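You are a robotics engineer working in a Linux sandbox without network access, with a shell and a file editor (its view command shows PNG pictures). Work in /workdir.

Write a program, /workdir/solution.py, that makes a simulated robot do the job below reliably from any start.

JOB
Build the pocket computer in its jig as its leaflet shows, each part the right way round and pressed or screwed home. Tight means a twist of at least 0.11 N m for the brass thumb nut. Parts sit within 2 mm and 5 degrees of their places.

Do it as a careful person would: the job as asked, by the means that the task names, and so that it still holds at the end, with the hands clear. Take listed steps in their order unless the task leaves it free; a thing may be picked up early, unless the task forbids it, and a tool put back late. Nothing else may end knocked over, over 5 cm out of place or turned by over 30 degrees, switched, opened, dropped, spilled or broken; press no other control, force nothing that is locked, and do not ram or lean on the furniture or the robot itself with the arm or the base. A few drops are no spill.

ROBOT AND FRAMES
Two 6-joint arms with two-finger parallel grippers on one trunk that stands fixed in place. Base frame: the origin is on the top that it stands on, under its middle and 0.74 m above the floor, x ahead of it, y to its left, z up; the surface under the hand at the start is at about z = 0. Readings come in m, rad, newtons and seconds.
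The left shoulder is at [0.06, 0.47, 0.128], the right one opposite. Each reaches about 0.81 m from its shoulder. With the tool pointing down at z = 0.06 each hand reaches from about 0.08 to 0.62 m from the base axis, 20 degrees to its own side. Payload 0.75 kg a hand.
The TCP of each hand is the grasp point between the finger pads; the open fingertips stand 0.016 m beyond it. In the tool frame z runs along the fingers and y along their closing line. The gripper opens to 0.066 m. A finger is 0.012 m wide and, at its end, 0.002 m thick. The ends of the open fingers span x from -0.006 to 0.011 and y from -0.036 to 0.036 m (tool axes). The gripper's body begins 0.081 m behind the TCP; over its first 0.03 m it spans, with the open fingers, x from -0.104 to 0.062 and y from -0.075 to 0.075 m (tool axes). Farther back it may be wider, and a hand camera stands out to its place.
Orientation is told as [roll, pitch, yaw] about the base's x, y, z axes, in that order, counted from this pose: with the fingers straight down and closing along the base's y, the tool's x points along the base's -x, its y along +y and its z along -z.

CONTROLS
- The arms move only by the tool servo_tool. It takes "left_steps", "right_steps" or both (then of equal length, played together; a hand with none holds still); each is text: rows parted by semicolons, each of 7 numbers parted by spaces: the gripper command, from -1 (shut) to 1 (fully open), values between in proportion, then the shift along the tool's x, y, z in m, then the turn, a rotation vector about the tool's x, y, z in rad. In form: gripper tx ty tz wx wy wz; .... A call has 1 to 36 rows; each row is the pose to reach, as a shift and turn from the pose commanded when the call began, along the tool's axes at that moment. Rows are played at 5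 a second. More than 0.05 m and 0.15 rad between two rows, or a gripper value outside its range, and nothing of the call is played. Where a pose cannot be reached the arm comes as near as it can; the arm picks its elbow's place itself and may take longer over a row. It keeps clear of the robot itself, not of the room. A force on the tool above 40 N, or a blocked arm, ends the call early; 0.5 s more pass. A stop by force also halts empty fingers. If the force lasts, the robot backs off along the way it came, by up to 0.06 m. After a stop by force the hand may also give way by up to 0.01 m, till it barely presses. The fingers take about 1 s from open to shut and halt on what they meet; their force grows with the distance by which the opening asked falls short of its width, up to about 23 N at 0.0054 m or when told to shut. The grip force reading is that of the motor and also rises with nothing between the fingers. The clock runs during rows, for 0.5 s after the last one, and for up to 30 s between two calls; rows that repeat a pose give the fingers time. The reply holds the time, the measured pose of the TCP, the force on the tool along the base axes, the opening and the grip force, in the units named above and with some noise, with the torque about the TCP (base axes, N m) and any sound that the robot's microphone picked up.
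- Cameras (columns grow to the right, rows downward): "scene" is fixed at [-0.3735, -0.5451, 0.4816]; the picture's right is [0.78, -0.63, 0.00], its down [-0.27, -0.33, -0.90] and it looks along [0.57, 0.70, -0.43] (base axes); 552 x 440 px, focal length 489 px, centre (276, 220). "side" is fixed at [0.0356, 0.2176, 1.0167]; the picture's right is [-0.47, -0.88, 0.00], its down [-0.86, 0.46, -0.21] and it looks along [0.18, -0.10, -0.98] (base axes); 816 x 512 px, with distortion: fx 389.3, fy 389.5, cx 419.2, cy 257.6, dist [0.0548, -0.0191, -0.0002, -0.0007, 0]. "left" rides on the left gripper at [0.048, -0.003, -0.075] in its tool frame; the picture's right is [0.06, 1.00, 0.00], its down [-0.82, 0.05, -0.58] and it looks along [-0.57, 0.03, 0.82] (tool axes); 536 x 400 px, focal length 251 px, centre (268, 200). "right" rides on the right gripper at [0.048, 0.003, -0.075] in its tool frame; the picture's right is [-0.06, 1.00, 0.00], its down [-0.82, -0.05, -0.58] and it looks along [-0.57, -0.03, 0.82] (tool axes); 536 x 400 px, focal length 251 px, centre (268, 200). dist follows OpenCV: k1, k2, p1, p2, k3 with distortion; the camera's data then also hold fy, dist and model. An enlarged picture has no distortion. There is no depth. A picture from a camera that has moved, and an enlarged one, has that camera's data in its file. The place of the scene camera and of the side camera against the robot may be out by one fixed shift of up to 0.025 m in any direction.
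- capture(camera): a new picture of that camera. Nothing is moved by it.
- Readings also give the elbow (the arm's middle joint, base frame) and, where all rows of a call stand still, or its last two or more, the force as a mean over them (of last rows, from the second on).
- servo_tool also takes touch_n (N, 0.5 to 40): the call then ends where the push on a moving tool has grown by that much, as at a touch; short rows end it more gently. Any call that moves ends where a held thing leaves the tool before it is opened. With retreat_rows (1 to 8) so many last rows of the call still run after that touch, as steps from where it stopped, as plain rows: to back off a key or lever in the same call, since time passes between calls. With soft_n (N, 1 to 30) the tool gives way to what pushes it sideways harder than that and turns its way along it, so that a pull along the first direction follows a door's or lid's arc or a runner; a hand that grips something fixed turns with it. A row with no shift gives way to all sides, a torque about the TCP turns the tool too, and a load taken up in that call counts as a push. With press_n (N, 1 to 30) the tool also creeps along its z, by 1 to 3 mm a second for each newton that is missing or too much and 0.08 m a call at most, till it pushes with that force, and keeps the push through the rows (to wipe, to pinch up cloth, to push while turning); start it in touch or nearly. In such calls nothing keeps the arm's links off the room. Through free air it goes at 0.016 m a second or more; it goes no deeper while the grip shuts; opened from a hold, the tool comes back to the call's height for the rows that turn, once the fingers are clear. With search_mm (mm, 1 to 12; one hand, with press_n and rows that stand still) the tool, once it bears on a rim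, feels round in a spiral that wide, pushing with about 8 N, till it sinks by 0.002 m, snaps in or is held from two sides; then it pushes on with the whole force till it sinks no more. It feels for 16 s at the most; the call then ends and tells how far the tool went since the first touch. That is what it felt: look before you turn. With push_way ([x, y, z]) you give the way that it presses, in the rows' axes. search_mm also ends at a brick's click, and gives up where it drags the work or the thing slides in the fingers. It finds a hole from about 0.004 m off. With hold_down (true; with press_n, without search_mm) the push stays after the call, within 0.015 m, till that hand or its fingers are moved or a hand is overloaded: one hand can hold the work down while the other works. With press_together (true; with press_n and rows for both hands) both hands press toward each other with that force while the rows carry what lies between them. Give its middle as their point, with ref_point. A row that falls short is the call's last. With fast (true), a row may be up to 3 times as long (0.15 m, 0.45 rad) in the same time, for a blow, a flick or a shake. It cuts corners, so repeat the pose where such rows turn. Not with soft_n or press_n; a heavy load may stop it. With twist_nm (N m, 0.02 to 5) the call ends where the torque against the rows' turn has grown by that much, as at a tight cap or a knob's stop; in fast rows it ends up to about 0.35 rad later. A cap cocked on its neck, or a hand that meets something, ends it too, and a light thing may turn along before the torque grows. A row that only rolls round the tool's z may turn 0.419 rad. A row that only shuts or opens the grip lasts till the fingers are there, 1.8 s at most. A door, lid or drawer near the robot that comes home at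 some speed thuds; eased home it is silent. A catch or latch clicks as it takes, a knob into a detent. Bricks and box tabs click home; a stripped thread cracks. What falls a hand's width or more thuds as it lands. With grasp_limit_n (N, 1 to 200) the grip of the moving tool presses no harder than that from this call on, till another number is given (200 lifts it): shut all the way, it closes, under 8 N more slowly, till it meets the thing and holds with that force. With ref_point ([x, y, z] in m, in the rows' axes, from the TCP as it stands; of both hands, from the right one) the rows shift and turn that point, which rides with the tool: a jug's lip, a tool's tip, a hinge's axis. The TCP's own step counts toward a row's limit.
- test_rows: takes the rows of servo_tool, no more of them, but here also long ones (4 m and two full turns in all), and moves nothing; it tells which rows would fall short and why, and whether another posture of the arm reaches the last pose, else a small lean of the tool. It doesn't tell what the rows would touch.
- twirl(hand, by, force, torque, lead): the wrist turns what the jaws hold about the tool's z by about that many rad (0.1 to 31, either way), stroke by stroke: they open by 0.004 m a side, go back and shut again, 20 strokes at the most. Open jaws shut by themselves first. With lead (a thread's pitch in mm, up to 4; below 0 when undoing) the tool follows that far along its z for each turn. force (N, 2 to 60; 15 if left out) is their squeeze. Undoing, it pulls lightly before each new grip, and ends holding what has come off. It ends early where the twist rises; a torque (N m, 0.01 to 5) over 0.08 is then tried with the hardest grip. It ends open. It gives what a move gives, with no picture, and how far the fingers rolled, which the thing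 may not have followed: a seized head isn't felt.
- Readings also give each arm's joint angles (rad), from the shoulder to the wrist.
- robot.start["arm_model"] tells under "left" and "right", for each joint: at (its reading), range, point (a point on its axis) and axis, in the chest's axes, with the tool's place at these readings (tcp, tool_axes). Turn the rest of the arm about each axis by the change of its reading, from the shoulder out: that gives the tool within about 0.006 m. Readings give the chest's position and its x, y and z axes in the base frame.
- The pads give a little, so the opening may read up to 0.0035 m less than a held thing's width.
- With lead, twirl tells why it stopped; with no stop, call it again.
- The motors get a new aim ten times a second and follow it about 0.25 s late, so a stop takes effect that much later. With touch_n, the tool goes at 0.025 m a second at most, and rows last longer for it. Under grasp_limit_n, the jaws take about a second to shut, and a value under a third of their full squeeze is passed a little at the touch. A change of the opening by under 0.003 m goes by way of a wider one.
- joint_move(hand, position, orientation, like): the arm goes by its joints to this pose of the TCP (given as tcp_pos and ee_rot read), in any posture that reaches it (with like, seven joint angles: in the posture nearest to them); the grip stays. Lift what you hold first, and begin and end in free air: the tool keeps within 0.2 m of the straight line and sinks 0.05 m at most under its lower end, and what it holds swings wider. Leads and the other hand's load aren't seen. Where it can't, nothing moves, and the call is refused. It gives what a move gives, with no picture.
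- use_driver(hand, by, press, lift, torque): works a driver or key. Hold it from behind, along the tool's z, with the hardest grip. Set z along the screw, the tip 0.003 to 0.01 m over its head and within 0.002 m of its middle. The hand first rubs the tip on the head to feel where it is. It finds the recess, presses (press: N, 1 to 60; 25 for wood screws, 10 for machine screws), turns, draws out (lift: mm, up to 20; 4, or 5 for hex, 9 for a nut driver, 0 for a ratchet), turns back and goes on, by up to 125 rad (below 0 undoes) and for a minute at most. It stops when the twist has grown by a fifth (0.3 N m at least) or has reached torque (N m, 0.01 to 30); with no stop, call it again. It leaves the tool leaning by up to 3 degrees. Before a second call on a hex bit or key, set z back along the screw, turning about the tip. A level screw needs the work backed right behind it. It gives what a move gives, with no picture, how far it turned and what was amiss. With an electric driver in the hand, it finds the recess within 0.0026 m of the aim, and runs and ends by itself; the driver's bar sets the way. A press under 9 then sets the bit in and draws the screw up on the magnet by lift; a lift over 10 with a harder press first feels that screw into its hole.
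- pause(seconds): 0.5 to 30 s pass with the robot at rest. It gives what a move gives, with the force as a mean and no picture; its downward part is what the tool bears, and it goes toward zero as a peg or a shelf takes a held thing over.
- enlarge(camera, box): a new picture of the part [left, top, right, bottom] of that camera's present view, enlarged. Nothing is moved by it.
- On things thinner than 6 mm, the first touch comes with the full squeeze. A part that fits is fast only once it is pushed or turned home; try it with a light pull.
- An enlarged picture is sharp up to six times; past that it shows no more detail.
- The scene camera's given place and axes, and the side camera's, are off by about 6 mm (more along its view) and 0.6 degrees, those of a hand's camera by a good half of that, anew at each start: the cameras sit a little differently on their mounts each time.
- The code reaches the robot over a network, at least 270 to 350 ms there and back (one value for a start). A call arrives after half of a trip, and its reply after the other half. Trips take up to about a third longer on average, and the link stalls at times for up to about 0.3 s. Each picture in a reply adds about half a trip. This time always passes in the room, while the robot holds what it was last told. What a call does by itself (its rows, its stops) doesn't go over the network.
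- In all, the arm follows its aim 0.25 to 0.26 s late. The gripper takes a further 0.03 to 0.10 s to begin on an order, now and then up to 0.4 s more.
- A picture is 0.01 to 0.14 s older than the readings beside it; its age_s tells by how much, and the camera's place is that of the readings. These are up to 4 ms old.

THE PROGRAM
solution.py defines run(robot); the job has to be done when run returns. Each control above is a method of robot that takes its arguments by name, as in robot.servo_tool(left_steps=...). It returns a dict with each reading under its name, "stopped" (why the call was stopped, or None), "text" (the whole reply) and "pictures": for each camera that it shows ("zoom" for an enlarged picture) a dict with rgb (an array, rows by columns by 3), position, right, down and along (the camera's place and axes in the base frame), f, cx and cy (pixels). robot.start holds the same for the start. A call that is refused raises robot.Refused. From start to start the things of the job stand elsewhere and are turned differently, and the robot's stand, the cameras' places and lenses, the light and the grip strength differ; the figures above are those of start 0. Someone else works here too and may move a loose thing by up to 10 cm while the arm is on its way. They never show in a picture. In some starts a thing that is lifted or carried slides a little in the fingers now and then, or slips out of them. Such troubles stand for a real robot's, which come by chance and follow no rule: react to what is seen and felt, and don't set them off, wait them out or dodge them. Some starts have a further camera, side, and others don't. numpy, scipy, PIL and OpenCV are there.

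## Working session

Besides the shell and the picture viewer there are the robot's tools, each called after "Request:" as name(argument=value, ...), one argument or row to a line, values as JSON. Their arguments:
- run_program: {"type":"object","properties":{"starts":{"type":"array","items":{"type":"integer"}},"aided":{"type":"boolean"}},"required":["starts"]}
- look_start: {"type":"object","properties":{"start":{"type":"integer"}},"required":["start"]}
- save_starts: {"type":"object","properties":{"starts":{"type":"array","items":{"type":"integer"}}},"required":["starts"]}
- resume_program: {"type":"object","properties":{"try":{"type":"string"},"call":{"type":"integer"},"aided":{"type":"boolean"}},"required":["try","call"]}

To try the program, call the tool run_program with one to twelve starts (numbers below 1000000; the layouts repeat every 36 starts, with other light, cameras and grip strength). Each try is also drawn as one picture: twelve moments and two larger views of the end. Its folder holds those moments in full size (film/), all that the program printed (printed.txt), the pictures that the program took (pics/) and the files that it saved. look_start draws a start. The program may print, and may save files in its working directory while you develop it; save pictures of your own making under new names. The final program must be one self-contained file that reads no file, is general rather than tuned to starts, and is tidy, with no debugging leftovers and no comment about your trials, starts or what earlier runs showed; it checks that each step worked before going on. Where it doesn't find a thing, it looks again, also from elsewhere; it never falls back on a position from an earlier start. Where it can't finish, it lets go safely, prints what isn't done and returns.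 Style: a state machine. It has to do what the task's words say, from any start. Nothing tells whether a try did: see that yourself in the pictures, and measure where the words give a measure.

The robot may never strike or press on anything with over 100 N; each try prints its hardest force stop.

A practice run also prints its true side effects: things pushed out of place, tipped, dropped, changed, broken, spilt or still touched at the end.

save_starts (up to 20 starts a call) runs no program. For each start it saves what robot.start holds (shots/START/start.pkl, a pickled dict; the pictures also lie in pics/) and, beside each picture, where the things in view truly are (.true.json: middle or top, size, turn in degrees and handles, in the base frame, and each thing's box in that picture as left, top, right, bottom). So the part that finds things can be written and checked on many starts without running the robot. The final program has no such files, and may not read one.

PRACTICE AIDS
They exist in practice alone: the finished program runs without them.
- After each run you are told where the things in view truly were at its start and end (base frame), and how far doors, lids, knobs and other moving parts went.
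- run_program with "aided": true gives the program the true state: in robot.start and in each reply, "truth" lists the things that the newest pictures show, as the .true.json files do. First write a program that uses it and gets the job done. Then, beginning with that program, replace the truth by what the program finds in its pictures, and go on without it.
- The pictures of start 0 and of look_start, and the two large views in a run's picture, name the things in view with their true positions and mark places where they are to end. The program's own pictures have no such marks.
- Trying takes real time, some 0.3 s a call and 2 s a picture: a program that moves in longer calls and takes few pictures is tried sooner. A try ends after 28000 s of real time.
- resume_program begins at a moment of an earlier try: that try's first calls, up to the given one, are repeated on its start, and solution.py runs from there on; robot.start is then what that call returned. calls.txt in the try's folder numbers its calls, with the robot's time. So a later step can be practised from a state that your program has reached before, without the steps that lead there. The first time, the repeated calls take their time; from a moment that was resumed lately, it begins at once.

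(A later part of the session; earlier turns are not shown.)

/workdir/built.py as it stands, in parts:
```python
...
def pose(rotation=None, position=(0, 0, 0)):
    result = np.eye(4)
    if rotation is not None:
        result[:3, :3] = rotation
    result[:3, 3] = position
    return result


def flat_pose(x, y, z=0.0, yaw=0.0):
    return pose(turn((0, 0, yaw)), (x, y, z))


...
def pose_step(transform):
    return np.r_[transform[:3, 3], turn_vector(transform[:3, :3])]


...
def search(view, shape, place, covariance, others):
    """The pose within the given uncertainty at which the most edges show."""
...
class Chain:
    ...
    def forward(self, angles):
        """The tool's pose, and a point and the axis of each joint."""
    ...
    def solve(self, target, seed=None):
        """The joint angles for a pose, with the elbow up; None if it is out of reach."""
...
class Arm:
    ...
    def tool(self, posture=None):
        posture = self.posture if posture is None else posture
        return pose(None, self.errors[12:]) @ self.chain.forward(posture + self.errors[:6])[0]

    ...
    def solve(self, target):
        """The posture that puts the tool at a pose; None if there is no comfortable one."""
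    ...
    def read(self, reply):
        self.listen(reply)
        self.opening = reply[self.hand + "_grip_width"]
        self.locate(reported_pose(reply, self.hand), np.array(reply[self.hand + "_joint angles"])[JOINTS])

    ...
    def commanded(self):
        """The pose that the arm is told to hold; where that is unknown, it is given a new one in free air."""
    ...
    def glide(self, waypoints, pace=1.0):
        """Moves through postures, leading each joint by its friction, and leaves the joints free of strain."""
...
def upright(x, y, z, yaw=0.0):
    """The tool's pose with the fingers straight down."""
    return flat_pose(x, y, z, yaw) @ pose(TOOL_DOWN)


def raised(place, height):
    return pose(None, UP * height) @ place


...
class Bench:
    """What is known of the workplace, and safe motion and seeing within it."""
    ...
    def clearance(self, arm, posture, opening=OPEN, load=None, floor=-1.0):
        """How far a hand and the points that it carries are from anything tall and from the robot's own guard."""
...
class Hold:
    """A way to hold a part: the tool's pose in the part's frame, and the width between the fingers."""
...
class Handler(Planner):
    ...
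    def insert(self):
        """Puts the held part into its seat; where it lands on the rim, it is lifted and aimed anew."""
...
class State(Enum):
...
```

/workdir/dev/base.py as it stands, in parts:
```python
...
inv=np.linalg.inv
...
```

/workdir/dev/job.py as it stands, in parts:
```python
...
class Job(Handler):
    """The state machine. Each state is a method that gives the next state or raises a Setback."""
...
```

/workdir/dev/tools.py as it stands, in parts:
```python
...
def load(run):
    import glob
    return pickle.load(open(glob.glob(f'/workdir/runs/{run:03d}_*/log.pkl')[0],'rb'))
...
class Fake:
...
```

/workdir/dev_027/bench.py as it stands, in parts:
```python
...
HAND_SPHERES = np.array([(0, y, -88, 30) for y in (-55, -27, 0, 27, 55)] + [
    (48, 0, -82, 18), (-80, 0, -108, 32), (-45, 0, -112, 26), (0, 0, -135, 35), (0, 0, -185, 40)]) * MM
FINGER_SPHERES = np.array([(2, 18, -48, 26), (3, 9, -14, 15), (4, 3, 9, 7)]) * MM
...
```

```bash
cd /workdir; cat runs/017_start32/solution.py; cat dev/b1.py; cat dev/b3.py; cat dev/b4.py; cat dev/d6.py; cat dev/d9.py; python - <<'EOF'
import pickle,glob
f=glob.glob('/workdir/runs/*/bodymap*.pkl'); print(f)
o=pickle.load(open(f[-1],'rb')); print(len(o)); 
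for q,t in o[:4]: print(t[:600]); print()
EOF
```

```text
import sys; sys.path.insert(0,'/workdir/dev')
from harness import *
def run(robot):
    B=Job(robot); a=B.arms[1]; rng=np.random.default_rng(1); out=[]
    a.glide([a.solve(upright(.22,-.30,.12))])
    cmd=a.commanded()
    for k in range(900):
        ang=rng.uniform(20,110)*DEG; r=rng.uniform(.09,.2); p=np.array([.06+r*math.cos(ang),-.47+r*math.sin(ang),.016])
        yaw=rng.uniform(-math.pi,math.pi); tilt=rng.choice([0,10,20,30,40,-10,-20,-30,-40])*DEG
        R=turn((0,0,yaw))@turn((0,tilt,0))@TOOL_DOWN
        T=pose(R,p); q=a.solve(T)
        if q is None: continue
        w=rng.choice([.0,.025,.04,.06]); room=B.clearance(a,q,w)
        if not -.05<room<.025: continue
        mid=pose(R,(.24,-.28,.12))
        rows=";".join(" ".join(f"{v:.5f}" for v in (2*w/OPEN-1,*pose_step(inv(cmd)@X))) for X in (mid,raised(T,.08),T))
        try: t=robot.test_rows(right_steps=rows)['text']
        except robot.Refused as e: t='REF '+str(e)
        out.append((T,q,w,room,t))
    pickle.dump(out,open('tr.pkl','wb'))
    for o in out[:6]: print(round(o[3]*1e3),o[4][:400])
    print(len(out))
from tools import *
from job import *
import re,collections,d0
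M=pickle.load(open('/workdir/runs/015_start13/bodymap.pkl','rb'))
d=pickle.load(open('/workdir/shots/13/start.pkl','rb')); B=Bench(d0.Fake(d)); a=B.arms[1]
X=[];Y=[]
for Q,t in M:
    if 'every row' in t:
        for q in Q[7:]: X.append(q);Y.append(0)
    else:
        m=re.search(r'\(row (\d+): ([^;]*)',t)
        if not m: print(t); continue
        k=int(m.group(1))-1
        for q in Q[7:k]: X.append(q);Y.append(0)
        if 'body' in m.group(2): X.append(Q[k]);Y.append(1)
X=np.array(X);Y=np.array(Y)
if __name__=='__main__':
    print(collections.Counter(re.sub(r'\d+(\.\d+)?','#',re.search(r'\(row \d+: ([^;]*)',t).group(1)) if '(row' in t else t for Q,t in M))
    print(len(Y),Y.sum())
    B.leaflet.place=flat_pose(5,5)
    c=np.array([B.clearance(a,q) for q in X])
    for lo in np.arange(-.05,.05,.005): 
        s=(c>=lo)&(c<lo+.005); print(f'{lo:.3f}',(Y[s]==0).sum(),Y[s].sum())
    for lo in np.arange(2.4,3.1,.05): 
        s=(X[:,2]>=lo)&(X[:,2]<lo+.05); print(f'{lo:.3f}',(Y[s]==0).sum(),Y[s].sum())
from b1 import *
import itertools
T=[a.chain.forward(q) for q in X]; P0=a.chain.points[0]
tools=np.array([t[0] for t in T]); J=np.array([t[1] for t in T]); n=len(X)
def tp(p): return tools[:,:3,:3]@np.array(p)+tools[:,:3,3]
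def sd(P,q0,q1):
    w=(q1-q0); s=np.clip(((P-q0)*w).sum(1)/((w*w).sum(1)+1e-12),0,1)[:,None]; return norm(P-q0-s*w,axis=1)
def best(f,mask):
    # threshold maximizing covered positives - 3*false
    o=np.argsort(f); y=Y[o]; m=mask[o]; g=np.cumsum((y==1)*m-2.0*(y==0)*m); k=g.argmax(); return g[k],f[o][k],((y==1)*m)[:k+1].sum(),((y==0)*m)[:k+1].sum()
pts={(x,y,z):tp((x/1e3,y/1e3,z/1e3)) for x in (-100,-70,-40,0,25,50,75) for y in (-75,-40,0,40,75) for z in (15,-20,-60,-85,-110,-140,-200)}
base=lambda x,y,z: np.tile([P0[0]+x,P0[1]+y,z],(n,1))
body={('b',x,y,z0,z1):(base(x,y,z0),base(x,y,z1)) for x in (-.04,0,.04) for y in (-.04,0,.04) for z0,z1 in ((0,.001),(0,.04),(0,.08),(0,.128),(.127,.128))}
body['upper']=(J[:,1],J[:,2])
mask=np.ones(n,bool)
for it in range(8):
    r=[]
    for k,P in pts.items():
        for kb,(q0,q1) in body.items():
            f=sd(P,q0,q1); r.append((best(f,mask),k,kb))
    r.sort(key=lambda x:-x[0][0]); 
    for x in r[:3]: print(np.round(x[0],3),x[1:])
    (g,th,_,_),k,kb=r[0]; mask&=sd(pts[k],*body[kb])>th; print('left',(Y*mask).sum())
from b1 import *
from scipy.optimize import minimize
T=[a.chain.forward(q) for q in X]; P0=a.chain.points[0]
tools=np.array([t[0] for t in T]); J=np.array([t[1] for t in T]); n=len(X)
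fing=FINGER_SPHERES+(0,.033,0,0); S=np.vstack([HAND_SPHERES,fing,fing*(1,-1,1,1)])
C=np.einsum('nij,kj->nki',tools[:,:3,:3],S[:,:3])+tools[:,None,:3,3]-P0*(1,1,0)
def cyl(C,R,H,cx=0,cy=0):
    d=np.stack([norm(C[...,:2]-(cx,cy),axis=-1)-R,C[...,2]-H],-1); return norm(np.maximum(d,0),axis=-1)+np.minimum(d.max(-1),0)
def bx(C,a,b,H):
    d=np.stack([C[...,0]-a,C[...,1]-b,C[...,2]-H],-1); return norm(np.maximum(d,0),axis=-1)+np.minimum(d.max(-1),0)
def cap(C,R,H):
    return norm(C-np.clip(C[...,2:],0,H)*UP,axis=-1)-R
models={'cyl':(lambda p:cyl(C,*p[:2]),[.1,.08]),'cylc':(lambda p:cyl(C,*p[:4]),[.1,.08,0,0]),'box':(lambda p:bx(C,*p[:3]),[.1,.1,.08]),'cap':(lambda p:cap(C,*p[:2]),[.1,.05]),
 'cyl2':(lambda p:np.minimum(cyl(C,*p[:2]),cyl(C,*p[2:4])),[.1,.05,.06,.13])}
for name,(f,p0) in models.items():
  for free in (0,1):
    k=len(p0); grp=np.array([0,1,1,1,0,2,3,4,5,6,7,8,9,7,8,9])
    def gap(p): return (f(p)-S[:,3]-(p[k:][grp] if free else 0)).min(1)
    def loss(p): return np.logaddexp(0,gap(p)*(2*Y-1)/.003).sum()+(p[k:]**2).sum()/.02**2
    r=minimize(loss,np.r_[p0,np.zeros(10*free)],method='Powell'); g=gap(r.x)
    print(name,round(r.fun),((g<0)!=Y).sum(),(r.x*1e3).round(),'max gap of hit',g[Y==1].max().round(3),'min gap ok',g[Y==0].min().round(3))
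import d0,json
from d0 import *
from planner import *
def truthbench(s):
    d=pickle.load(open(f'/workdir/shots/{s}/start.pkl','rb')); T={}
    for f in glob.glob(f'/workdir/shots/{s}/pics/*.true.json'):
        for t in json.load(open(f))['things']: T[(t['name'],tuple(t['centre']))]=t
    T=list(T.values()); B=Planner(Fake(d))
    sh=[t for t in T if t['name']=='back shell']
    B.jig.place=flat_pose(*(sh[0]['centre'][:2] if sh else (.245 if s!=14 else .195,0)),0,-90*DEG)
    lf=[t for t in T if t['name']=='pocket computer leaflet']; B.known=bool(sh and lf)
    B.leaflet.place=flat_pose(*lf[0]['centre'][:2],0,lf[0]['yaw']*DEG)@flat_pose(0,-.0995) if lf else B.jig.place@flat_pose(0,.22)
    for p in B.parts:
        t=[t for t in T if t['name']==p.name and not t.get('used')]
        if t: t[0]['used']=1; p.place=flat_pose(*t[0]['centre'][:2],max(t[0]['centre'][2]-.009,0)*('cell' in p.name),t[0]['yaw']*DEG)
    return B
class Wide(View):
    def __init__(s):
        im=np.full((400,400,3),180,np.uint8); View.__init__(s,dict(rgb=im,f=1000,cx=200,cy=200),np.array([180.]*3)); s.place=pose(np.diag([1.,-1,-1]),(.25,0,3))
if __name__=='__main__':
  for s in map(int,sys.argv[1:]):
    B=truthbench(s)
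    if not B.known: continue
    t0=time.time(); o=[]
    for p in B.parts:
        if p.place is None: o.append('?'); continue
        txt=p.name.split()[-1][:4]+':'
        for k in range(3):
            try: m=B.plan(p,[Wide()])
            except Setback as e: txt+='FAIL'; break
            room=B.clearance(m.arm,m.arm.solve(m.source@m.hold.tool),m.hold.opening)
            txt+=(f'<r{room*1e3:.0f}>' if room<.015 else '')+m.arm.hand[0].upper()+(f'{m.hold.tilt}' if m.hold.tilt else '')+(f'[{m.cost:.1f}]' if m.cost>1.5 else '')+('*SP' if m.hold in p.spares else '')
            if not m.relay: break
            p.place=m.target; txt+=f'>({m.target[0,3]:.2f},{m.target[1,3]:.2f})'
        p.built_in=p.seat; o+=[txt]*(len(txt)>6)
    print(s,B.jig.place[:2,3],' '.join(o),f'{time.time()-t0:.0f}s',flush=True)
from tools import *
from harness import *
import seeing; log=[]; seeing.note=lambda *a: log.append(a)
def loadck(d,n=None):
    n=n or min(int(os.path.basename(f)[:-4]) for f in glob.glob(d+'/ck/[0-9]*.pkl'))
    _,st,B=pickle.load(open(f'{d}/ck/{n}.pkl','rb')); B.views=pickle.load(open(B.views,'rb'))
    for v in B.views: v.rgb=v.rgb.astype(np.float32); v.image=v.rgb@OPPONENT.T; v.close_ups=[]
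    B.feet=[(foot_shape(), flat_pose(*a.chain.points[0, :2])) for a in B.arms]
    return B
if __name__=='__main__':
  for d in sorted(sum([glob.glob('/workdir/runs/'+g) for g in sys.argv[1:]],[])):
    B=loadck(d); old=[p.place for p in B.parts]; B.shell,*B.parts=kit(); B.rebuild(); log.clear(); B.take_stock()
    sc={}
    for l in log: sc.setdefault(l[1].split()[-1],[]).append(round(l[2].score,2))
    print(os.path.basename(d),[('-' if p.place is None else round(min(norm(p.place[:2,3]-o[:2,3]) for o in old if o is not None)/MM)) for p in B.parts],sc['speaker'],sc['nut'],sc['module'],flush=True)
['/workdir/runs/015_start13/bodymap.pkl']
400
every row is in reach

right hand would fall short: row 9, 10, 11, 12 (row 9: the arm would meet the robot's body; short by 0.012 m and 0.0 rad; no clear posture reaches the last pose from here)

right hand would fall short: row 10, 11, 12 (row 10: the arm would meet the robot's body; short by 0.016 m and 0.0 rad; no clear posture reaches the last pose from here)

right hand would fall short: row 11, 12 (row 11: the arm would meet the robot's body; short by 0.003 m and 0.0 rad; no clear posture reaches the last pose from here; it does with the tool turned by [-0.209, -0.471, -0.017] rad about the base axes)
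```

```bash
cd /workdir; cat > solution.py <<'EOF'
import sys; sys.path.insert(0,'/workdir/dev')
from harness import *
def run(robot):
    B=Job(robot); rng=np.random.default_rng(1); out=[]; t0=time.time()
    B.leaflet.place=flat_pose(5,5)
    for a in B.arms:
        a.glide([a.solve(upright(.26,.38*a.side,.2))])
    for a in B.arms:
        a.glide([a.solve(upright(.2,.12*a.side,.14))])
        cmd=a.commanded(); n=0
        while n<230:
            ang=rng.uniform(-50,140)*DEG*a.side; r=rng.uniform(.04,.13); u=np.array([math.cos(ang),math.sin(ang),0])
            h=Hold(0,rng.uniform(0,360),28,rng.choice([0,0,10,-10,20,-20,30,-30,40,-40,50,-50]))
            T=pose(None,r*u+UP*rng.choice([0,0,.01,.03,.07]))@h.tool; q=a.solve(T)
            if q is None or abs(q[5])>2.8: continue
            w=rng.choice([.025,.04,.066]); room=B.clearance(a,q,w)
            if not -.025<room<.02: continue
            up=a.solve(pose(None,.07*u+.05*UP)@T)
            if up is None or abs(up[5])>2.9 or B.clearance(a,up,w)<.03: continue
            Q=list(np.linspace(a.posture,up,9)[1:])+list(np.linspace(up,q,13)[1:])
            rows=';'.join(' '.join(f'{v:.5f}' for v in (2*w/OPEN-1,*pose_step(inv(cmd)@a.chain.forward(k)[0]))) for k in Q)
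            try: t=robot.test_rows(**{a.hand+'_steps':rows})['text']
            except robot.Refused as e: t='REF '+str(e)
            out.append((a.hand,Q,w,t)); n+=1
        a.glide([a.solve(upright(.26,.38*a.side,.2))])
    pickle.dump(out,open('mast.pkl','wb'))
    for o in out[:4]: print(o[3][:300])
    print(len(out),time.time()-t0)
EOF
```

```text
(no output)
```

Request:
run_program(
  starts=[0],
  aided=true,
)

```text
start 0: the program ran to its end; ended at 194 s after 468 calls; force stops 0; side effects: none; picture: runs/031_start0/film.png
truly, at the start (base frame, m): main board middle [0.314, -0.174, 0.005], turned -98.0 degrees; round speaker middle [0.109, -0.263, 0.006], turned 160.0 degrees; middle frame middle [0.063, 0.25, 0.012], turned -134.0 degrees; processor module middle [0.396, -0.195, 0.004], turned -115.0 degrees; copper heat sink middle [0.122, 0.003, 0.005], turned -98.0 degrees; lithium cell middle [0.375, 0.19, 0.013], turned -90.0 degrees; lithium cell middle [0.426, 0.141, 0.009], turned 124.0 degrees; brass thumb nut middle [0.224, -0.006, 0.006], turned 151.0 degrees; brass thumb nut middle [0.275, -0.012, 0.006], turned -44.0 degrees; screen unit middle [0.392, 0.336, 0.006], turned -105.0 degrees; keyboard unit middle [0.381, -0.019, 0.006], turned 123.0 degrees; back shell middle [0.245, 0.15, 0.023], turned -90.0 degrees; pocket computer leaflet middle [0.572, 0.048, 0.133], turned -92.0 degrees; yellow banana plug middle [0.241, -0.308, 0.006], turned -1.0 degrees; black banana plug middle [0.305, -0.333, 0.006], turned -1.0 degrees; red banana plug middle [0.175, -0.288, 0.006], turned -1.0 degrees
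truly, at the end (base frame, m): main board middle [0.314, -0.174, 0.005], turned -98.0 degrees; round speaker middle [0.109, -0.263, 0.006], turned 160.0 degrees; middle frame middle [0.063, 0.25, 0.012], turned -134.0 degrees; processor module middle [0.396, -0.195, 0.004], turned -115.0 degrees; copper heat sink middle [0.122, 0.003, 0.005], turned -98.0 degrees; lithium cell middle [0.375, 0.19, 0.013], turned -90.0 degrees; lithium cell middle [0.426, 0.141, 0.009], turned 124.0 degrees; brass thumb nut middle [0.224, -0.006, 0.006], turned 151.0 degrees; brass thumb nut middle [0.275, -0.012, 0.006], turned -44.0 degrees; screen unit middle [0.392, 0.336, 0.006], turned -105.0 degrees; keyboard unit middle [0.381, -0.019, 0.006], turned 123.0 degrees; black banana plug middle [0.305, -0.333, 0.006], turned -1.0 degrees; yellow banana plug middle [0.241, -0.308, 0.006], turned -1.0 degrees; green banana plug middle [0.274, -0.478, 0.006], turned -1.0 degrees; red banana plug middle [0.175, -0.288, 0.006], turned -1.0 degrees; blue banana plug middle [0.208, -0.488, 0.006], turned -1.0 degrees
every row is in reach
left hand would fall short: row 13, 14, 15, 16, 17, 18, 19, 20 (row 13: the arm would meet the robot's body; short by 0.003 m and 0.0 rad; no clear posture reaches the last pose from here)
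left hand would fall short: row 19, 20 (row 19: the arm would meet the robot's body; short by 0.005 m and 0.0 rad; no clear posture reaches the last pose from here; it does with the tool turned by [-0.017, -0.262, 0.0] rad about the base axes)
left hand would fall short: row 20 (row 20: the arm would meet the robot's body; short by 0.009 m and 0.0 rad; no clear posture reaches the last pose from here; it does with the tool turned by [-0.052, 0.244, -0.087] rad about the base axes)
460 319.26805329322815
```

```bash
cd /workdir/dev; cat > k1.py <<'EOF'
from tools import *
from job import *
import re,collections,d0
M=pickle.load(open('/workdir/runs/031_start0/mast.pkl','rb'))
d=pickle.load(open('/workdir/shots/0/start.pkl','rb')); B=Bench(d0.Fake(d)); B.leaflet.place=flat_pose(5,5)
X=[];Y=[];A=[];W=[];S=[];G=[]
for g,(h,Q,w,t) in enumerate(M):
    a=B.arms[h=='right']
    if 'every row' in t: k,m=len(Q),None
    else:
        m=re.search(r'\(row (\d+): ([^;]*); short by ([\d.]+)',t)
        if not m: print(t); continue
        k=int(m.group(1))-1
    for q in Q[max(7,k-3):k]: X.append(q);Y.append(0);A.append(a);W.append(w);S.append(0);G.append(g)
    if m and 'body' in m.group(2) and k>=7: X.append(Q[k]);Y.append(1);A.append(a);W.append(w);S.append(float(m.group(3)));G.append(g)
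X=np.array(X);Y=np.array(Y);W=np.array(W);S=np.array(S)
tools=np.array([a.chain.forward(q)[0] for a,q in zip(A,X)]); J=np.array([a.chain.forward(q)[1] for a,q in zip(A,X)])
if __name__=='__main__':
    print(collections.Counter(re.sub(r'\d+(\.\d+)?','#',re.search(r'\(row \d+: ([^;]*)',t).group(1)) if '(row' in t else t for *_,t in M))
    print(len(Y),Y.sum())
    c=np.array([B.clearance(a,q,w) for a,q,w in zip(A,X,W)])
    for lo in np.arange(-.03,.06,.005):
        s=(c>=lo)&(c<lo+.005); print(f'{lo:.3f}',(Y[s]==0).sum(),Y[s].sum())
    n=len(X)
    def tp(p): return tools[:,:3,:3]@np.array(p)+tools[:,:3,3]
    def best(f,mask):
        o=np.argsort(f); y=Y[o]; m=mask[o]; g=np.cumsum((y==1)*m-2.0*(y==0)*m); k=g.argmax(); return g[k],f[o][k],((y==1)*m)[:k+1].sum(),((y==0)*m)[:k+1].sum()
    pts={(x,y,z):tp((x/1e3,y/1e3,z/1e3)) for x in (-100,-66,-40,-7,0,25,50) for y in (-75,-41,-20,0,20,41,75) for z in (15,0,-20,-41,-60,-80,-98,-120,-150,-200)}
    body={(x,z):np.array([x,0,z]) for x in (-.08,-.06,-.04,-.02,0,.02) for z in np.arange(-.02,.3,.02).round(2)}
    mask=np.ones(n,bool)
    for it in range(7):
        r=[(best(norm(P-b,axis=1),mask),k,kb) for k,P in pts.items() for kb,b in body.items()]
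        r.sort(key=lambda x:-x[0][0])
        for x in r[:3]: print(np.round(x[0],3),x[1:])
        (g,th,_,_),k,kb=r[0]; mask&=norm(pts[k]-body[kb],axis=1)>th; print('left',(Y*mask).sum())
EOF
python k1.py
```

```text
Counter({"the arm would meet the robot's body": 253, 'every row is in reach': 117, 'joint # at its end (# is at the shoulder)': 89, 'the arm is stretched': 1})
1200 213
-0.030 0 0
-0.025 0 0
-0.020 0 2
-0.015 2 9
-0.010 13 35
-0.005 51 48
0.000 101 47
0.005 157 34
0.010 181 23
0.015 206 9
0.020 140 5
0.025 82 0
0.030 41 1
0.035 11 0
0.040 2 0
0.045 0 0
0.050 0 0
0.055 0 0
[31.    0.07 43.    6.  ] ((0, 41, -41), (0, np.float64(0.04)))
[28.    0.07 44.    8.  ] ((0, 41, -20), (0, np.float64(0.02)))
[26.    0.06 28.    1.  ] ((0, 41, 0), (0, np.float64(0.02)))
left 170
[22.    0.07 32.    5.  ] ((0, -41, -41), (0, np.float64(0.04)))
[22.    0.07 28.    3.  ] ((0, -41, -60), (0, np.float64(0.06)))
[20.    0.08 24.    2.  ] ((-7, -41, -20), (0, np.float64(0.0)))
left 138
[10.    0.05 10.    0.  ] ((0, -41, -60), (-0.02, np.float64(0.16)))
[ 9.    0.05 11.    1.  ] ((-7, 41, 0), (0, np.float64(0.04)))
[ 9.    0.07 15.    3.  ] ((0, -20, 0), (0, np.float64(0.04)))
left 128
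[ 9.    0.05 11.    1.  ] ((-7, 41, 0), (0, np.float64(0.04)))
[ 9.    0.07 17.    4.  ] ((0, 0, -20), (0, np.float64(0.04)))
[9.   0.07 9.   0.  ] ((0, 0, -20), (0, np.float64(0.06)))
left 117
[ 9.    0.04 13.    2.  ] ((25, -41, 0), (0, np.float64(0.04)))
[8.   0.05 8.   0.  ] ((-66, 0, -200), (0, np.float64(0.2)))
[8.   0.06 8.   0.  ] ((0, -20, 0), (0, np.float64(0.04)))
left 104
[8.   0.05 8.   0.  ] ((-66, 0, -200), (0, np.float64(0.2)))
[7.   0.04 9.   1.  ] ((-100, 0, -98), (-0.02, np.float64(0.12)))
[7.   0.05 7.   0.  ] ((-7, -41, 15), (0, np.float64(0.04)))
left 96
[7.   0.05 7.   0.  ] ((-7, -41, 15), (0, np.float64(0.04)))
[6.   0.04 6.   0.  ] ((-100, 20, -150), (-0.04, np.float64(0.22)))
[6.   0.08 8.   1.  ] ((0, 0, -41), (0, np.float64(0.04)))
left 89
```

```bash
cd /workdir/dev; cat > k2.py <<'EOF'
from k1 import *
from scipy.optimize import minimize
import bench
n=len(X)
def spheres(w):
    f=FINGER_SPHERES+(0,w/2,0,0); return np.vstack([HAND_SPHERES,f,f*(1,-1,1,1)])
SS=np.array([spheres(w) for w in W]); C=np.einsum('nij,nkj->nki',tools[:,:3,:3],SS[...,:3])+tools[:,None,:3,3]; R=SS[...,3]
def seg(C,a,b):
    a=np.array(a,float); w=np.array(b)-a; return norm(C-a-np.clip((C-a)@w/(w@w),0,1)[...,None]*w,axis=-1)
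def cyl(C,R,H):
    d=np.stack([norm(C[...,:2],axis=-1)-R,C[...,2]-H],-1); return norm(np.maximum(d,0),axis=-1)+np.minimum(d.max(-1),0)
def bx(C,a,b,H):
    d=np.stack([abs(C[...,0])-a,abs(C[...,1])-b,C[...,2]-H],-1); return norm(np.maximum(d,0),axis=-1)+np.minimum(d.max(-1),0)
pole=seg(C,(0,0,.08),(-.17,0,.55))
models={'same':(lambda p:np.min([seg(C,(0,0,0),(0,0,.02))-p[0],seg(C,(0,0,.02),(0,0,.07))-p[1],pole-p[2]],0),[.044,.034,.021]),
 'cyl':(lambda p:np.min([cyl(C,p[0],p[1]),pole-p[2]],0),[.05,.08,.025]),
 'box':(lambda p:np.min([bx(C,p[0],p[3],p[1]),pole-p[2]],0),[.04,.08,.025,.04]),
 'sph':(lambda p:np.min([norm(C-(0,0,p[1]),axis=-1)-p[0],pole-p[2]],0),[.06,.04,.025]),
 'cap':(lambda p:np.min([seg(C,(0,0,p[3]),(0,0,p[1]))-p[0],pole-p[2]],0),[.05,.06,.025,.01])}
grp=np.array([0,1,1,1,0,2,3,4,5,6,7,8,9,7,8,9])
for name,(f,p0) in models.items():
  for free in (0,1):
    k=len(p0)
    def gap(p): return (f(p)-R-(p[k:][grp] if free else 0)).min(1)
    def loss(p): return np.logaddexp(0,gap(p)*(2*Y-1)/.003).sum()+(p[k:]**2).sum()/.02**2
    r=minimize(loss,np.r_[p0,np.zeros(10*free)],method='Powell'); g=gap(r.x)
    print(name,round(r.fun),((g<0)!=Y).sum(),(r.x*1e3).round(),'max gap of hit',np.sort(g[Y==1])[-4:].round(3),'min gap ok',g[Y==0].min().round(3),flush=True)
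EOF
python k2.py
```

```text
same 372 163 [57. 33. 17.] max gap of hit [0.01 0.03 0.03 0.03] min gap ok -0.014
same 347 153 [54. 35. 20. -3.  8. -5. -1.  0.  0. -4. -4.  5.  1.] max gap of hit [0.01 0.02 0.03 0.04] min gap ok -0.013
cyl 377 158 [53. 50. 19.] max gap of hit [0.02 0.03 0.03 0.03] min gap ok -0.016
cyl 371 164 [41. 61. 17. -1. 13. -1.  2. -0.  0. -1.  4.  9. 10.] max gap of hit [0.01 0.02 0.03 0.04] min gap ok -0.011
box 432 168 [48. 52. 19. 33.] max gap of hit [0.02 0.03 0.03 0.03] min gap ok -0.012
box 382 157 [16. 36. -6. 14. 24.  0. 27. 25. -0. -0. -0. -0. 37. 34.] max gap of hit [0.02 0.03 0.03 0.03] min gap ok -0.012
sph 833 221 [-4119.    40.    25.] max gap of hit [0.04 0.04 0.04 0.04] min gap ok -0.017
sph 595 192 [-4127.    40.    23.    -5.    11.    -2.    -3.     0.     0.    -9.    14.    20.     0.] max gap of hit [0.03 0.03 0.03 0.03] min gap ok -0.021
cap 370 166 [52. 37. 17. 37.] max gap of hit [0.01 0.03 0.03 0.03] min gap ok -0.018
cap 356 157 [43. 42. 14. 42.  3.  0.  1.  5. -0. -0.  4.  4.  8.  9.] max gap of hit [0.01 0.03 0.03 0.03] min gap ok -0.013
```

```bash
cd /workdir/dev; cat > k3.py <<'EOF'
from k1 import *
print(B.arms[0].chain.limits.T)
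n=0
for h,Q,w,t in M:
    if 'at its end' in t:
        m=re.search(r'\(row (\d+): ([^)]*\)[^;]*;[^;)]*)',t); k=int(m.group(1))-1
        n+=1
        if n<25: print(h,k+1,m.group(2),np.round(Q[k],2),np.round(Q[-1],2),t[t.index('row'):t.index('(')][-30:])
EOF
python k3.py
```

```text
[[-3.05 -1.82  0.03 -3.05 -1.83 -3.05]
 [ 3.05  1.22  3.11  3.05  2.2   3.05]]
left 7 joint 6 at its end (1 is at the shoulder); short by 0.004 m and 1.1 rad [ 1.36  0.3   1.69 -0.    1.15 -2.12] [ 1.54  0.45  1.67 -0.    1.02 -2.43] 3, 14, 15, 16, 17, 18, 19, 20 
left 6 joint 6 at its end (1 is at the shoulder); short by 0.005 m and 1.309 rad [ 1.37  0.22  1.59 -0.04  1.2  -1.86] [ 1.59  0.32  1.64 -0.08  1.03 -2.69] 3, 14, 15, 16, 17, 18, 19, 20 
left 7 joint 6 at its end (1 is at the shoulder); short by 0.004 m and 1.187 rad [ 1.42  0.18  1.92 -0.28  0.84 -1.8 ] [ 1.63  0.34  1.91 -0.42  0.71 -1.97] 3, 14, 15, 16, 17, 18, 19, 20 
left 8 joint 6 at its end (1 is at the shoulder); short by 0.005 m and 1.484 rad [ 1.53  0.12  1.96 -0.2   1.04 -1.64] [ 1.66  0.34  1.82 -0.21  0.98 -1.49] 3, 14, 15, 16, 17, 18, 19, 20 
left 8 joint 6 at its end (1 is at the shoulder); short by 0.006 m and 1.222 rad [ 1.26  0.65  1.22  0.46  1.52 -2.12] [ 1.39  0.65  1.4   0.51  1.31 -2.09] 3, 14, 15, 16, 17, 18, 19, 20 
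left 7 joint 6 at its end (1 is at the shoulder); short by 0.005 m and 1.239 rad [ 1.36  0.61  0.96 -0.    1.57 -1.97] [ 1.5   0.56  1.22 -0.    1.35 -2.31] 3, 14, 15, 16, 17, 18, 19, 20 
left 6 joint 6 at its end (1 is at the shoulder); short by 0.008 m and 1.571 rad [ 1.66 -0.02  1.91 -0.09  1.15 -1.54] [ 1.77  0.21  1.79 -0.12  0.99 -2.49] 3, 14, 15, 16, 17, 18, 19, 20 
left 8 joint 6 at its end (1 is at the shoulder); short by 0.005 m and 1.536 rad [ 1.47  0.19  1.86 -0.2   1.08 -1.58] [ 1.62  0.38  1.76 -0.21  1.02 -1.42] 3, 14, 15, 16, 17, 18, 19, 20 
left 7 joint 6 at its end (1 is at the shoulder); short by 0.004 m and 1.047 rad [ 1.23  0.71  1.11  0.24  1.88 -2.22] [ 1.36  0.88  1.04  0.35  1.83 -2.62] 3, 14, 15, 16, 17, 18, 19, 20 
left 8 joint 6 at its end (1 is at the shoulder); short by 0.004 m and 1.047 rad [ 1.4   0.06  2.07 -0.    1.01 -2.17] [ 1.54  0.29  1.94 -0.    0.91 -2.03] 3, 14, 15, 16, 17, 18, 19, 20 
left 7 joint 6 at its end (1 is at the shoulder); short by 0.003 m and 0.977 rad [ 1.3   0.32  1.66 -0.08  1.02 -2.17] [ 1.48  0.42  1.73 -0.13  0.85 -2.45] 3, 14, 15, 16, 17, 18, 19, 20 
left 8 joint 6 at its end (1 is at the shoulder); short by 0.006 m and 1.484 rad [ 1.88 -0.01  2.27 -0.67  0.93 -1.27] [ 1.9   0.29  2.06 -0.71  0.88 -1.18] 3, 14, 15, 16, 17, 18, 19, 20 
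left 8 joint 6 at its end (1 is at the shoulder); short by 0.007 m and 1.204 rad [ 1.49  0.16  2.09  0.79  1.41 -2.34] [ 1.45  0.44  1.85  0.77  1.4  -2.39] 3, 14, 15, 16, 17, 18, 19, 20 
left 7 joint 6 at its end (1 is at the shoulder); short by 0.005 m and 0.977 rad [ 1.38  0.74  0.93 -0.    1.48 -2.24] [ 1.51  0.7   1.23 -0.    1.22 -2.63] 3, 14, 15, 16, 17, 18, 19, 20 
left 7 joint 6 at its end (1 is at the shoulder); short by 0.003 m and 0.995 rad [ 1.3   0.33  1.54 -0.    1.27 -2.23] [ 1.47  0.43  1.59 -0.    1.12 -2.56] 3, 14, 15, 16, 17, 18, 19, 20 
left 7 joint 6 at its end (1 is at the shoulder); short by 0.004 m and 1.082 rad [ 1.33  0.23  1.77  0.08  1.28 -2.19] [ 1.5   0.43  1.68  0.11  1.18 -2.55] 3, 14, 15, 16, 17, 18, 19, 20 
left 8 joint 6 at its end (1 is at the shoulder); short by 0.004 m and 1.065 rad [ 1.17  0.3   1.78  0.55  1.52 -2.34] [ 1.31  0.5   1.65  0.62  1.4  -2.28] 3, 14, 15, 16, 17, 18, 19, 20 
left 8 joint 6 at its end (1 is at the shoulder); short by 0.005 m and 1.326 rad [ 1.33  0.59  1.01  0.16  1.6  -1.92] [ 1.46  0.52  1.3   0.17  1.36 -1.83] 3, 14, 15, 16, 17, 18, 19, 20 
left 6 joint 6 at its end (1 is at the shoulder); short by 0.007 m and 1.274 rad [ 1.42  0.32  1.51 -0.17  0.95 -1.73] [ 1.63  0.33  1.71 -0.37  0.66 -2.44] 3, 14, 15, 16, 17, 18, 19, 20 
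left 8 joint 6 at its end (1 is at the shoulder); short by 0.012 m and 1.85 rad [ 2.   -0.01  1.9  -0.    1.26 -1.36] [ 1.86  0.19  1.81 -0.    1.14 -1.5 ] 3, 14, 15, 16, 17, 18, 19, 20 
left 8 joint 6 at its end (1 is at the shoulder); short by 0.004 m and 1.257 rad [ 1.22  0.25  1.86  0.5   1.29 -2.16] [ 1.36  0.44  1.74  0.56  1.16 -2.09] 3, 14, 15, 16, 17, 18, 19, 20 
left 7 joint 6 at its end (1 is at the shoulder); short by 0.005 m and 1.082 rad [ 1.51 -0.02  1.91 -0.    1.26 -2.12] [ 1.64  0.21  1.78 -0.    1.15 -2.51] 3, 14, 15, 16, 17, 18, 19, 20 
left 8 joint 6 at its end (1 is at the shoulder); short by 0.009 m and 1.518 rad [ 1.8  -0.02  2.17 -0.    0.99 -1.68] [ 1.75  0.27  1.97 -0.    0.9  -1.73] 3, 14, 15, 16, 17, 18, 19, 20 
left 7 joint 6 at its end (1 is at the shoulder); short by 0.006 m and 1.117 rad [ 1.57  0.1   1.98 -0.    1.06 -2.09] [ 1.67  0.38  1.79 -0.    0.97 -2.51] 3, 14, 15, 16, 17, 18, 19, 20 
```

```bash
cd /workdir; python - <<'EOF'
import pickle,re,collections
M=pickle.load(open('/workdir/runs/031_start0/mast.pkl','rb'))
print(collections.Counter(re.sub(r'-?\d+(\.\d+)?','#',t[t.index('(row'):]) for *_,t in M if '(row' in t).most_common(12))
EOF
cat > solution.py <<'EOF'
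import sys; sys.path.insert(0,'/workdir/dev')
from harness import *
import itertools
def run(robot):
    B=Job(robot); out=[]; t0=time.time()
    B.leaflet.place=flat_pose(5,5)
    for a in B.arms:
        a.glide([a.solve(upright(.26,.38*a.side,.2))])
    a=B.arms[0]
    a.glide([a.solve(upright(.2,.12,.14,1.2))])
    cmd=a.commanded()
    for r,az,tilt,off,flip in itertools.product((.063,.078),(-35,0,35,70),(0,15,30,40,50),(-40,0,25),(0,1)):
        u=np.array([math.cos(az*DEG),math.sin(az*DEG),0])
        hs=[Hold(1.5,az+off+180*flip,28,s*tilt) for s in (1,-1)]
        h=min(hs,key=lambda h:h.tool[:3,2]@u)
        T=pose(None,r*u)@h.tool; q=a.solve(T)
        if q is None or abs(q[5])>2.9: continue
        up=a.solve(pose(None,.07*u+.05*UP)@T); above=a.solve(raised(T,.075))
        if up is None or above is None or abs(up[5])>2.9: continue
        Q=list(np.linspace(a.posture,up,9)[1:])+list(np.linspace(up,above,3)[1:])+list(np.linspace(above,q,7)[1:])
        steps=[pose_step(inv(cmd)@a.chain.forward(k)[0]) for k in Q]
        for p,s in zip(steps,steps[1:]):
            if norm(s[3:]-p[3:])>3: s[3:]*=1-2*math.pi/norm(s[3:])
        rows=';'.join(' '.join(f'{v:.5f}' for v in (2*.038/OPEN-1,*s)) for s in steps)
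        try: t=robot.test_rows(**{a.hand+'_steps':rows})['text']
        except robot.Refused as e: t='REF '+str(e)
        out.append((r,az,tilt,off,flip,min(B.clearance(a,k,.038) for k in (q,above)),t))
    pickle.dump(out,open('mast.pkl','wb'))
    print(len(out),time.time()-t0)
EOF
```

```text
[("(row #: the arm would meet the robot's body; short by # m and # rad; no clear posture reaches the last pose from here)", 131), ("(row #: the arm would meet the robot's body; short by # m and # rad; no clear posture reaches the last pose from here; it does with the tool turned by [#, #, #] rad about the base axes)", 107), ('(row #: joint # at its end (# is at the shoulder); short by # m and # rad; no clear posture reaches the last pose from here; it does with the tool turned by [#, #, #] rad about the base axes)', 35), ('(row #: joint # at its end (# is at the shoulder); short by # m and # rad; no clear posture reaches the last pose from here)', 28), ('(row #: joint # at its end (# is at the shoulder); short by # m and # rad; another posture of the arm reaches the last pose)', 26), ("(row #: the arm would meet the robot's body; short by # m and # rad; another posture of the arm reaches the last pose)", 15), ('(row #: the arm is stretched; short by # m and # rad; no clear posture reaches the last pose from here; it does with the tool turned by [#, #, #] rad about the base axes)', 1)]
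```

Request:
run_program(
  starts=[0],
  aided=true,
)

```text
start 0: the program ran to its end; ended at 67 s after 152 calls; force stops 0; side effects: none; picture: runs/032_start0/film.png
truly, at the start (base frame, m): main board middle [0.314, -0.174, 0.005], turned -98.0 degrees; round speaker middle [0.109, -0.263, 0.006], turned 160.0 degrees; middle frame middle [0.063, 0.25, 0.012], turned -134.0 degrees; processor module middle [0.396, -0.195, 0.004], turned -115.0 degrees; copper heat sink middle [0.122, 0.003, 0.005], turned -98.0 degrees; lithium cell middle [0.375, 0.19, 0.013], turned -90.0 degrees; lithium cell middle [0.426, 0.141, 0.009], turned 124.0 degrees; brass thumb nut middle [0.224, -0.006, 0.006], turned 151.0 degrees; brass thumb nut middle [0.275, -0.012, 0.006], turned -44.0 degrees; screen unit middle [0.392, 0.336, 0.006], turned -105.0 degrees; keyboard unit middle [0.381, -0.019, 0.006], turned 123.0 degrees; back shell middle [0.245, 0.15, 0.023], turned -90.0 degrees; pocket computer leaflet middle [0.572, 0.048, 0.133], turned -92.0 degrees; yellow banana plug middle [0.241, -0.308, 0.006], turned -1.0 degrees; black banana plug middle [0.305, -0.333, 0.006], turned -1.0 degrees; red banana plug middle [0.175, -0.288, 0.006], turned -1.0 degrees
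truly, at the end (base frame, m): main board middle [0.314, -0.174, 0.005], turned -98.0 degrees; round speaker middle [0.109, -0.263, 0.006], turned 160.0 degrees; middle frame middle [0.063, 0.25, 0.012], turned -134.0 degrees; processor module middle [0.396, -0.195, 0.004], turned -115.0 degrees; copper heat sink middle [0.122, 0.003, 0.005], turned -98.0 degrees; lithium cell middle [0.375, 0.19, 0.013], turned -90.0 degrees; lithium cell middle [0.426, 0.141, 0.009], turned 124.0 degrees; brass thumb nut middle [0.224, -0.006, 0.006], turned 151.0 degrees; brass thumb nut middle [0.275, -0.012, 0.006], turned -44.0 degrees; screen unit middle [0.392, 0.336, 0.006], turned -105.0 degrees; keyboard unit middle [0.381, -0.019, 0.006], turned 123.0 degrees; back shell middle [0.245, 0.15, 0.023], turned -90.0 degrees; black banana plug middle [0.305, -0.333, 0.006], turned -1.0 degrees; yellow banana plug middle [0.241, -0.308, 0.006], turned -1.0 degrees; green banana plug middle [0.274, -0.478, 0.006], turned -1.0 degrees; red banana plug middle [0.175, -0.288, 0.006], turned -1.0 degrees
147 93.85000228881836
```

```bash
cd /workdir; python - <<'EOF'
import pickle,re,collections
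M=pickle.load(open('/workdir/runs/032_start0/mast.pkl','rb'))
D=collections.defaultdict(list)
for r,az,tilt,off,flip,room,t in M:
    m=re.search(r'\(row (\d+): ([^;]*); short by ([\d.]+)',t)
    v='OK' if 'every' in t else (f'r{m.group(1)}'+('' if 'body' in m.group(2) else 'J') if m else t[:30])
    D[(r,az,flip,off)].append(f'{tilt}:{v}({room*1e3:.0f})')
for k in sorted(D): print(k,' '.join(D[k]))
EOF
```

```text
(0.063, -35, 0, -40) 0:r13(-10)
(0.063, -35, 0, 0) 0:r13(-17)
(0.063, -35, 0, 25) 0:r13(-10) 15:r13(6) 30:r13(6)
(0.063, -35, 1, 0) 0:r9(-41)
(0.063, -35, 1, 25) 0:r9(-28) 15:r11(-17) 30:r13(7)
(0.063, 0, 0, -40) 0:r13(-10) 15:r13(-1) 30:r13(1) 40:r13(1)
(0.063, 0, 0, 0) 0:r14(-17) 15:OK(7) 30:OK(16) 40:OK(16) 50:OK(16)
(0.063, 0, 0, 25) 0:r13(-10) 15:r13(6) 30:r13(6) 40:r13(6) 50:r13(7)
(0.063, 0, 1, -40) 0:r12(-13) 15:r13(-3) 30:r13(1) 40:r13(1)
(0.063, 0, 1, 0) 0:r9(-49) 15:r12(-19) 30:OK(16) 40:OK(16) 50:OK(16)
(0.063, 0, 1, 25) 0:r10(-17) 15:r13(-9) 30:r13(7) 40:r13(7) 50:r13(7)
(0.063, 35, 0, -40) 0:r13(-10) 15:r13(-1) 30:r13(1) 40:r13(1) 50:r13(1)
(0.063, 35, 0, 0) 0:r13(-17) 15:OK(7) 30:OK(16) 40:OK(16)
(0.063, 35, 0, 25) 0:r13(-10) 15:r13(6) 30:r13(6)
(0.063, 35, 1, -40) 0:r10(-13) 15:r13(-6) 30:r13(1) 40:r13(1) 50:r13(1)
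(0.063, 35, 1, 0) 0:r9(-41) 15:r11(-21) 30:OK(16) 40:OK(16)
(0.063, 35, 1, 25) 0:r13(-9) 15:r13(-6) 30:r13(7)
(0.063, 70, 0, -40) 0:r11(-10) 15:r13(-1) 30:r13(1) 40:r13(1)
(0.063, 70, 0, 0) 0:r12(-17) 15:OK(7)
(0.063, 70, 1, -40) 0:r10(-34) 15:r10(-19) 30:r13(1) 40:r13(1)
(0.063, 70, 1, 0) 0:r9(-32) 15:r10(-25)
(0.063, 70, 1, 25) 0:r13(-5) 15:r13(-6)
(0.078, -35, 0, -40) 0:r15(3)
(0.078, -35, 0, 0) 0:r16(-7)
(0.078, -35, 0, 25) 0:OK(-0) 15:OK(19)
(0.078, -35, 1, 0) 0:r10(-41)
(0.078, -35, 1, 25) 0:r10(-23) 15:r15(-3)
(0.078, 0, 0, -40) 0:r14(3) 15:OK(12) 30:OK(15)
(0.078, 0, 0, 0) 0:r16(-7) 15:OK(19) 30:OK(30) 40:OK(30) 50:OK(30)
(0.078, 0, 0, 25) 0:OK(-0) 15:OK(19) 30:OK(21) 40:OK(21) 50:OK(21)
(0.078, 0, 1, -40) 0:r14(-0) 15:r13(11) 30:r13(16) 40:r13(16)
(0.078, 0, 1, 0) 0:r10(-43) 15:r16(-5) 30:OK(31) 40:OK(31) 50:OK(31)
(0.078, 0, 1, 25) 0:r15(-14) 15:OK(3) 30:OK(21) 40:OK(21) 50:OK(21)
(0.078, 35, 0, -40) 0:r14(3) 15:OK(12) 30:r14(15) 40:r14(15) 50:r14(15)
(0.078, 35, 0, 0) 0:r16(-7) 15:OK(19) 30:OK(30) 40:OK(30)
(0.078, 35, 0, 25) 0:OK(-0) 15:OK(19) 30:OK(21)
(0.078, 35, 1, -40) 0:r13(-1) 15:r13(7) 30:r14(16) 40:r14(16) 50:r14(16)
(0.078, 35, 1, 0) 0:r10(-41) 15:r14(-7) 30:OK(30) 40:OK(31)
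(0.078, 35, 1, 25) 0:r15(-7) 15:OK(5) 30:OK(21)
(0.078, 70, 0, -40) 0:r14(3) 15:r13(12) 30:r13(15) 40:r13(15)
(0.078, 70, 0, 0) 0:r16(-7) 15:OK(19)
(0.078, 70, 1, -40) 0:r10(-21) 15:r11(-5) 30:r13(16) 40:r13(16)
(0.078, 70, 1, 0) 0:r9(-38) 15:r12(-13)
(0.078, 70, 1, 25) 0:r15(-5) 15:OK(3)
```

```bash
cd /workdir; python - <<'EOF'
import glob,re,numpy as np
tot=0;hit=0
for d in sorted(glob.glob('runs/0[123]*')):
    try: L=open(d+'/out.txt').read().split('\n')
    except: continue
    if not L or 'CALIBRATE' not in L[0]: continue
    done=sum('STATE State.INSPECT' in l for l in L)
    src=None; ev=[]
    for i,l in enumerate(L):
        m=re.search(r' plan \w+ \S+ \S+ \w+ \[([^\]]*)\]',l)
        if m: src=np.array(m.group(1).split(),float)
        if 'SETBACK' in l and ('not where it was' in l or 'did not close' in l or 'come down beside' in l):
            for k in L[i+1:i+40]:
                m=re.search(r' plan \w+ \S+ \S+ \w+ \[([^\]]*)\]',k)
                if m:
                    new=np.array(m.group(1).split(),float); dv=(new-src)[:2]
                    ev.append(f"{l.split()[0]} {' '.join(l.split()[3:5])} {src[:2].round()}->{new[:2].round()} d{np.hypot(*dv):.0f} a{np.degrees(np.arctan2(dv[1],dv[0])):.0f}"); break
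    print(d[5:],done,' | '.join(ev))
EOF
```

```text
014_start1 5 #192 lithium cell [ 27. 119.]->[ 17. 193.] d75 a98 | #274 fingers did [ 201. -445.]->[ 201. -445.] d1 a-83 | #334 lithium cell [ 201. -445.]->[ 201. -444.] d2 a93 | #375 lithium cell [ 201. -444.]->[ 201. -447.] d3 a-87
014_start13 7 #93 processor module [ 324. -348.]->[ 266. -293.] d80 a136 | #350 lithium cell [426. -43.]->[412. -52.] d18 a-148
014_start2 3 
014_start7 1 
018_start0 11 #486 fingers did [229.  -4.]->[228.  -3.] d1 a161
018_start16 11 
018_start2 11 
018_start30 11 #485 middle frame [240. 313.]->[248. 378.] d65 a83
018_start4 11 #488 brass thumb [351. -41.]->[338. -50.] d15 a-145
018_start9 0 
019_start11 8 #259 lithium cell [132.  67.]->[100.  -9.] d82 a-112
019_start14 11 
019_start21 11 
019_start29 11 
019_start5 11 
019_start7 11 #58 main board [  40. -199.]->[  84. -281.] d94 a-62
019_start8 11 
019_start9 11 
020_start10 7 
020_start11 11 #127 copper heat [  90. -267.]->[ 158. -324.] d89 a-40
020_start18 11 #120 copper heat [ 355. -311.]->[ 392. -259.] d63 a55
020_start3 8 
020_start31 11 
020_start32 1 
020_start5 11 
020_start6 11 
021_start12 11 #59 main board [  83. -226.]->[  77. -143.] d83 a94
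021_start15 11 #57 main board [  76. -278.]->[  71. -199.] d79 a94 | #507 fingers did [ 443. -140.]->[ 444. -139.] d1 a76
021_start17 11 
021_start19 11 
021_start20 11 
021_start22 11 
021_start23 11 #57 main board [ 122. -187.]->[ 208. -237.] d100 a-30
021_start24 11 
021_start25 8 #460 fingers did [ 124. -171.]->[ 167. -173.] d43 a-2 | #524 brass thumb [ 167. -173.]->[ 167. -171.] d3 a77 | #536 brass thumb [ 167. -171.]->[ 167. -171.] d0 a-100 | #548 brass thumb [ 167. -171.]->[ 168. -169.] d2 a74 | #564 brass thumb [ 168. -169.]->[ 168. -171.] d2 a-96 | #576 brass thumb [ 168. -171.]->[ 240. -460.] d298 a-76 | #639 brass thumb [ 240. -460.]->[ 168. -172.] d297 a104
021_start26 11 
023_start1 11 
023_start10 11 
023_start13 11 
023_start27 11 #446 brass thumb [103. -59.]->[124. -57.] d21 a5 | #613 screen unit [399. 256.]->[408. 273.] d19 a63
023_start28 8 #58 main board [ 190. -227.]->[ 101. -208.] d91 a168
023_start3 11 
023_start32 1 #58 main board [  99. -153.]->[ 151. -233.] d95 a-57
023_start33 11 
023_start34 11 #282 lithium cell [ 222. -161.]->[ 303. -115.] d94 a29
023_start35 11 #57 main board [ -12. -269.]->[  72. -217.] d98 a32
025_start0 11 
025_start12 11 
025_start16 11 
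025_start25 11 #118 copper heat [ 138. -321.]->[ 200. -249.] d95 a49
025_start28 11 
025_start32 11 #367 lithium cell [460.  84.]->[457.  83.] d3 a-163
025_start33 11 #126 copper heat [ 359. -189.]->[ 415. -224.] d66 a-32
025_start34 11 #110 processor module [ 115. -236.]->[  65. -215.] d54 a158
025_start6 8 
025_start68 11 
026_start16 11 
026_start33 11 
026_start34 11 
026_start41 11 
026_start43 11 
026_start44 11 #55 main board [ 233. -207.]->[ 189. -273.] d78 a-124
026_start45 11 
026_start47 11 
026_start50 11 
026_start6 11 #242 fingers did [389.  66.]->[377.  60.] d13 a-152 | #549 brass thumb [  53. -177.]->[  95. -232.] d69 a-52
028_start1023 11 
028_start1029 11 #351 copper heat [282.  76.]->[281.  76.] d1 a-127 | #365 copper heat [281.  76.]->[281.  76.] d0 a72
028_start1040 11 
028_start2033 11 #697 screen unit [387. 210.]->[428. 289.] d89 a63
028_start2035 11 
028_start2036 11 #96 fingers did [309. 122.]->[312. 118.] d5 a-49 | #500 brass thumb [ 229. -303.]->[ 176. -220.] d99 a122
028_start2038 11 
028_start2039 11 
028_start2040 11 
028_start2042 11 
029_start1023 11 
029_start1029 0 
029_start2035 11 
029_start3027 9 
029_start3028 11 
029_start3029 11 
029_start3034 11 #281 lithium cell [126.  74.]->[158. 123.] d58 a57
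029_start3037 11 
029_start3045 11 
029_start3051 11 #56 main board [ 357. -187.]->[ 426. -180.] d70 a6 | #557 brass thumb [103. -61.]->[125. -57.] d22 a10 | #791 screen unit [402. 257.]->[409. 273.] d17 a65
029_start3059 11 
029_start3081 9 
030_start4032 2 #209 copper heat [127.   5.]->[57. 33.] d75 a158
030_start4037 11 
030_start4043 11 #253 round speaker [ 179. -214.]->[ 124. -288.] d93 a-126
030_start4050 11 #329 lithium cell [366. -16.]->[429. -21.] d63 a-5
```

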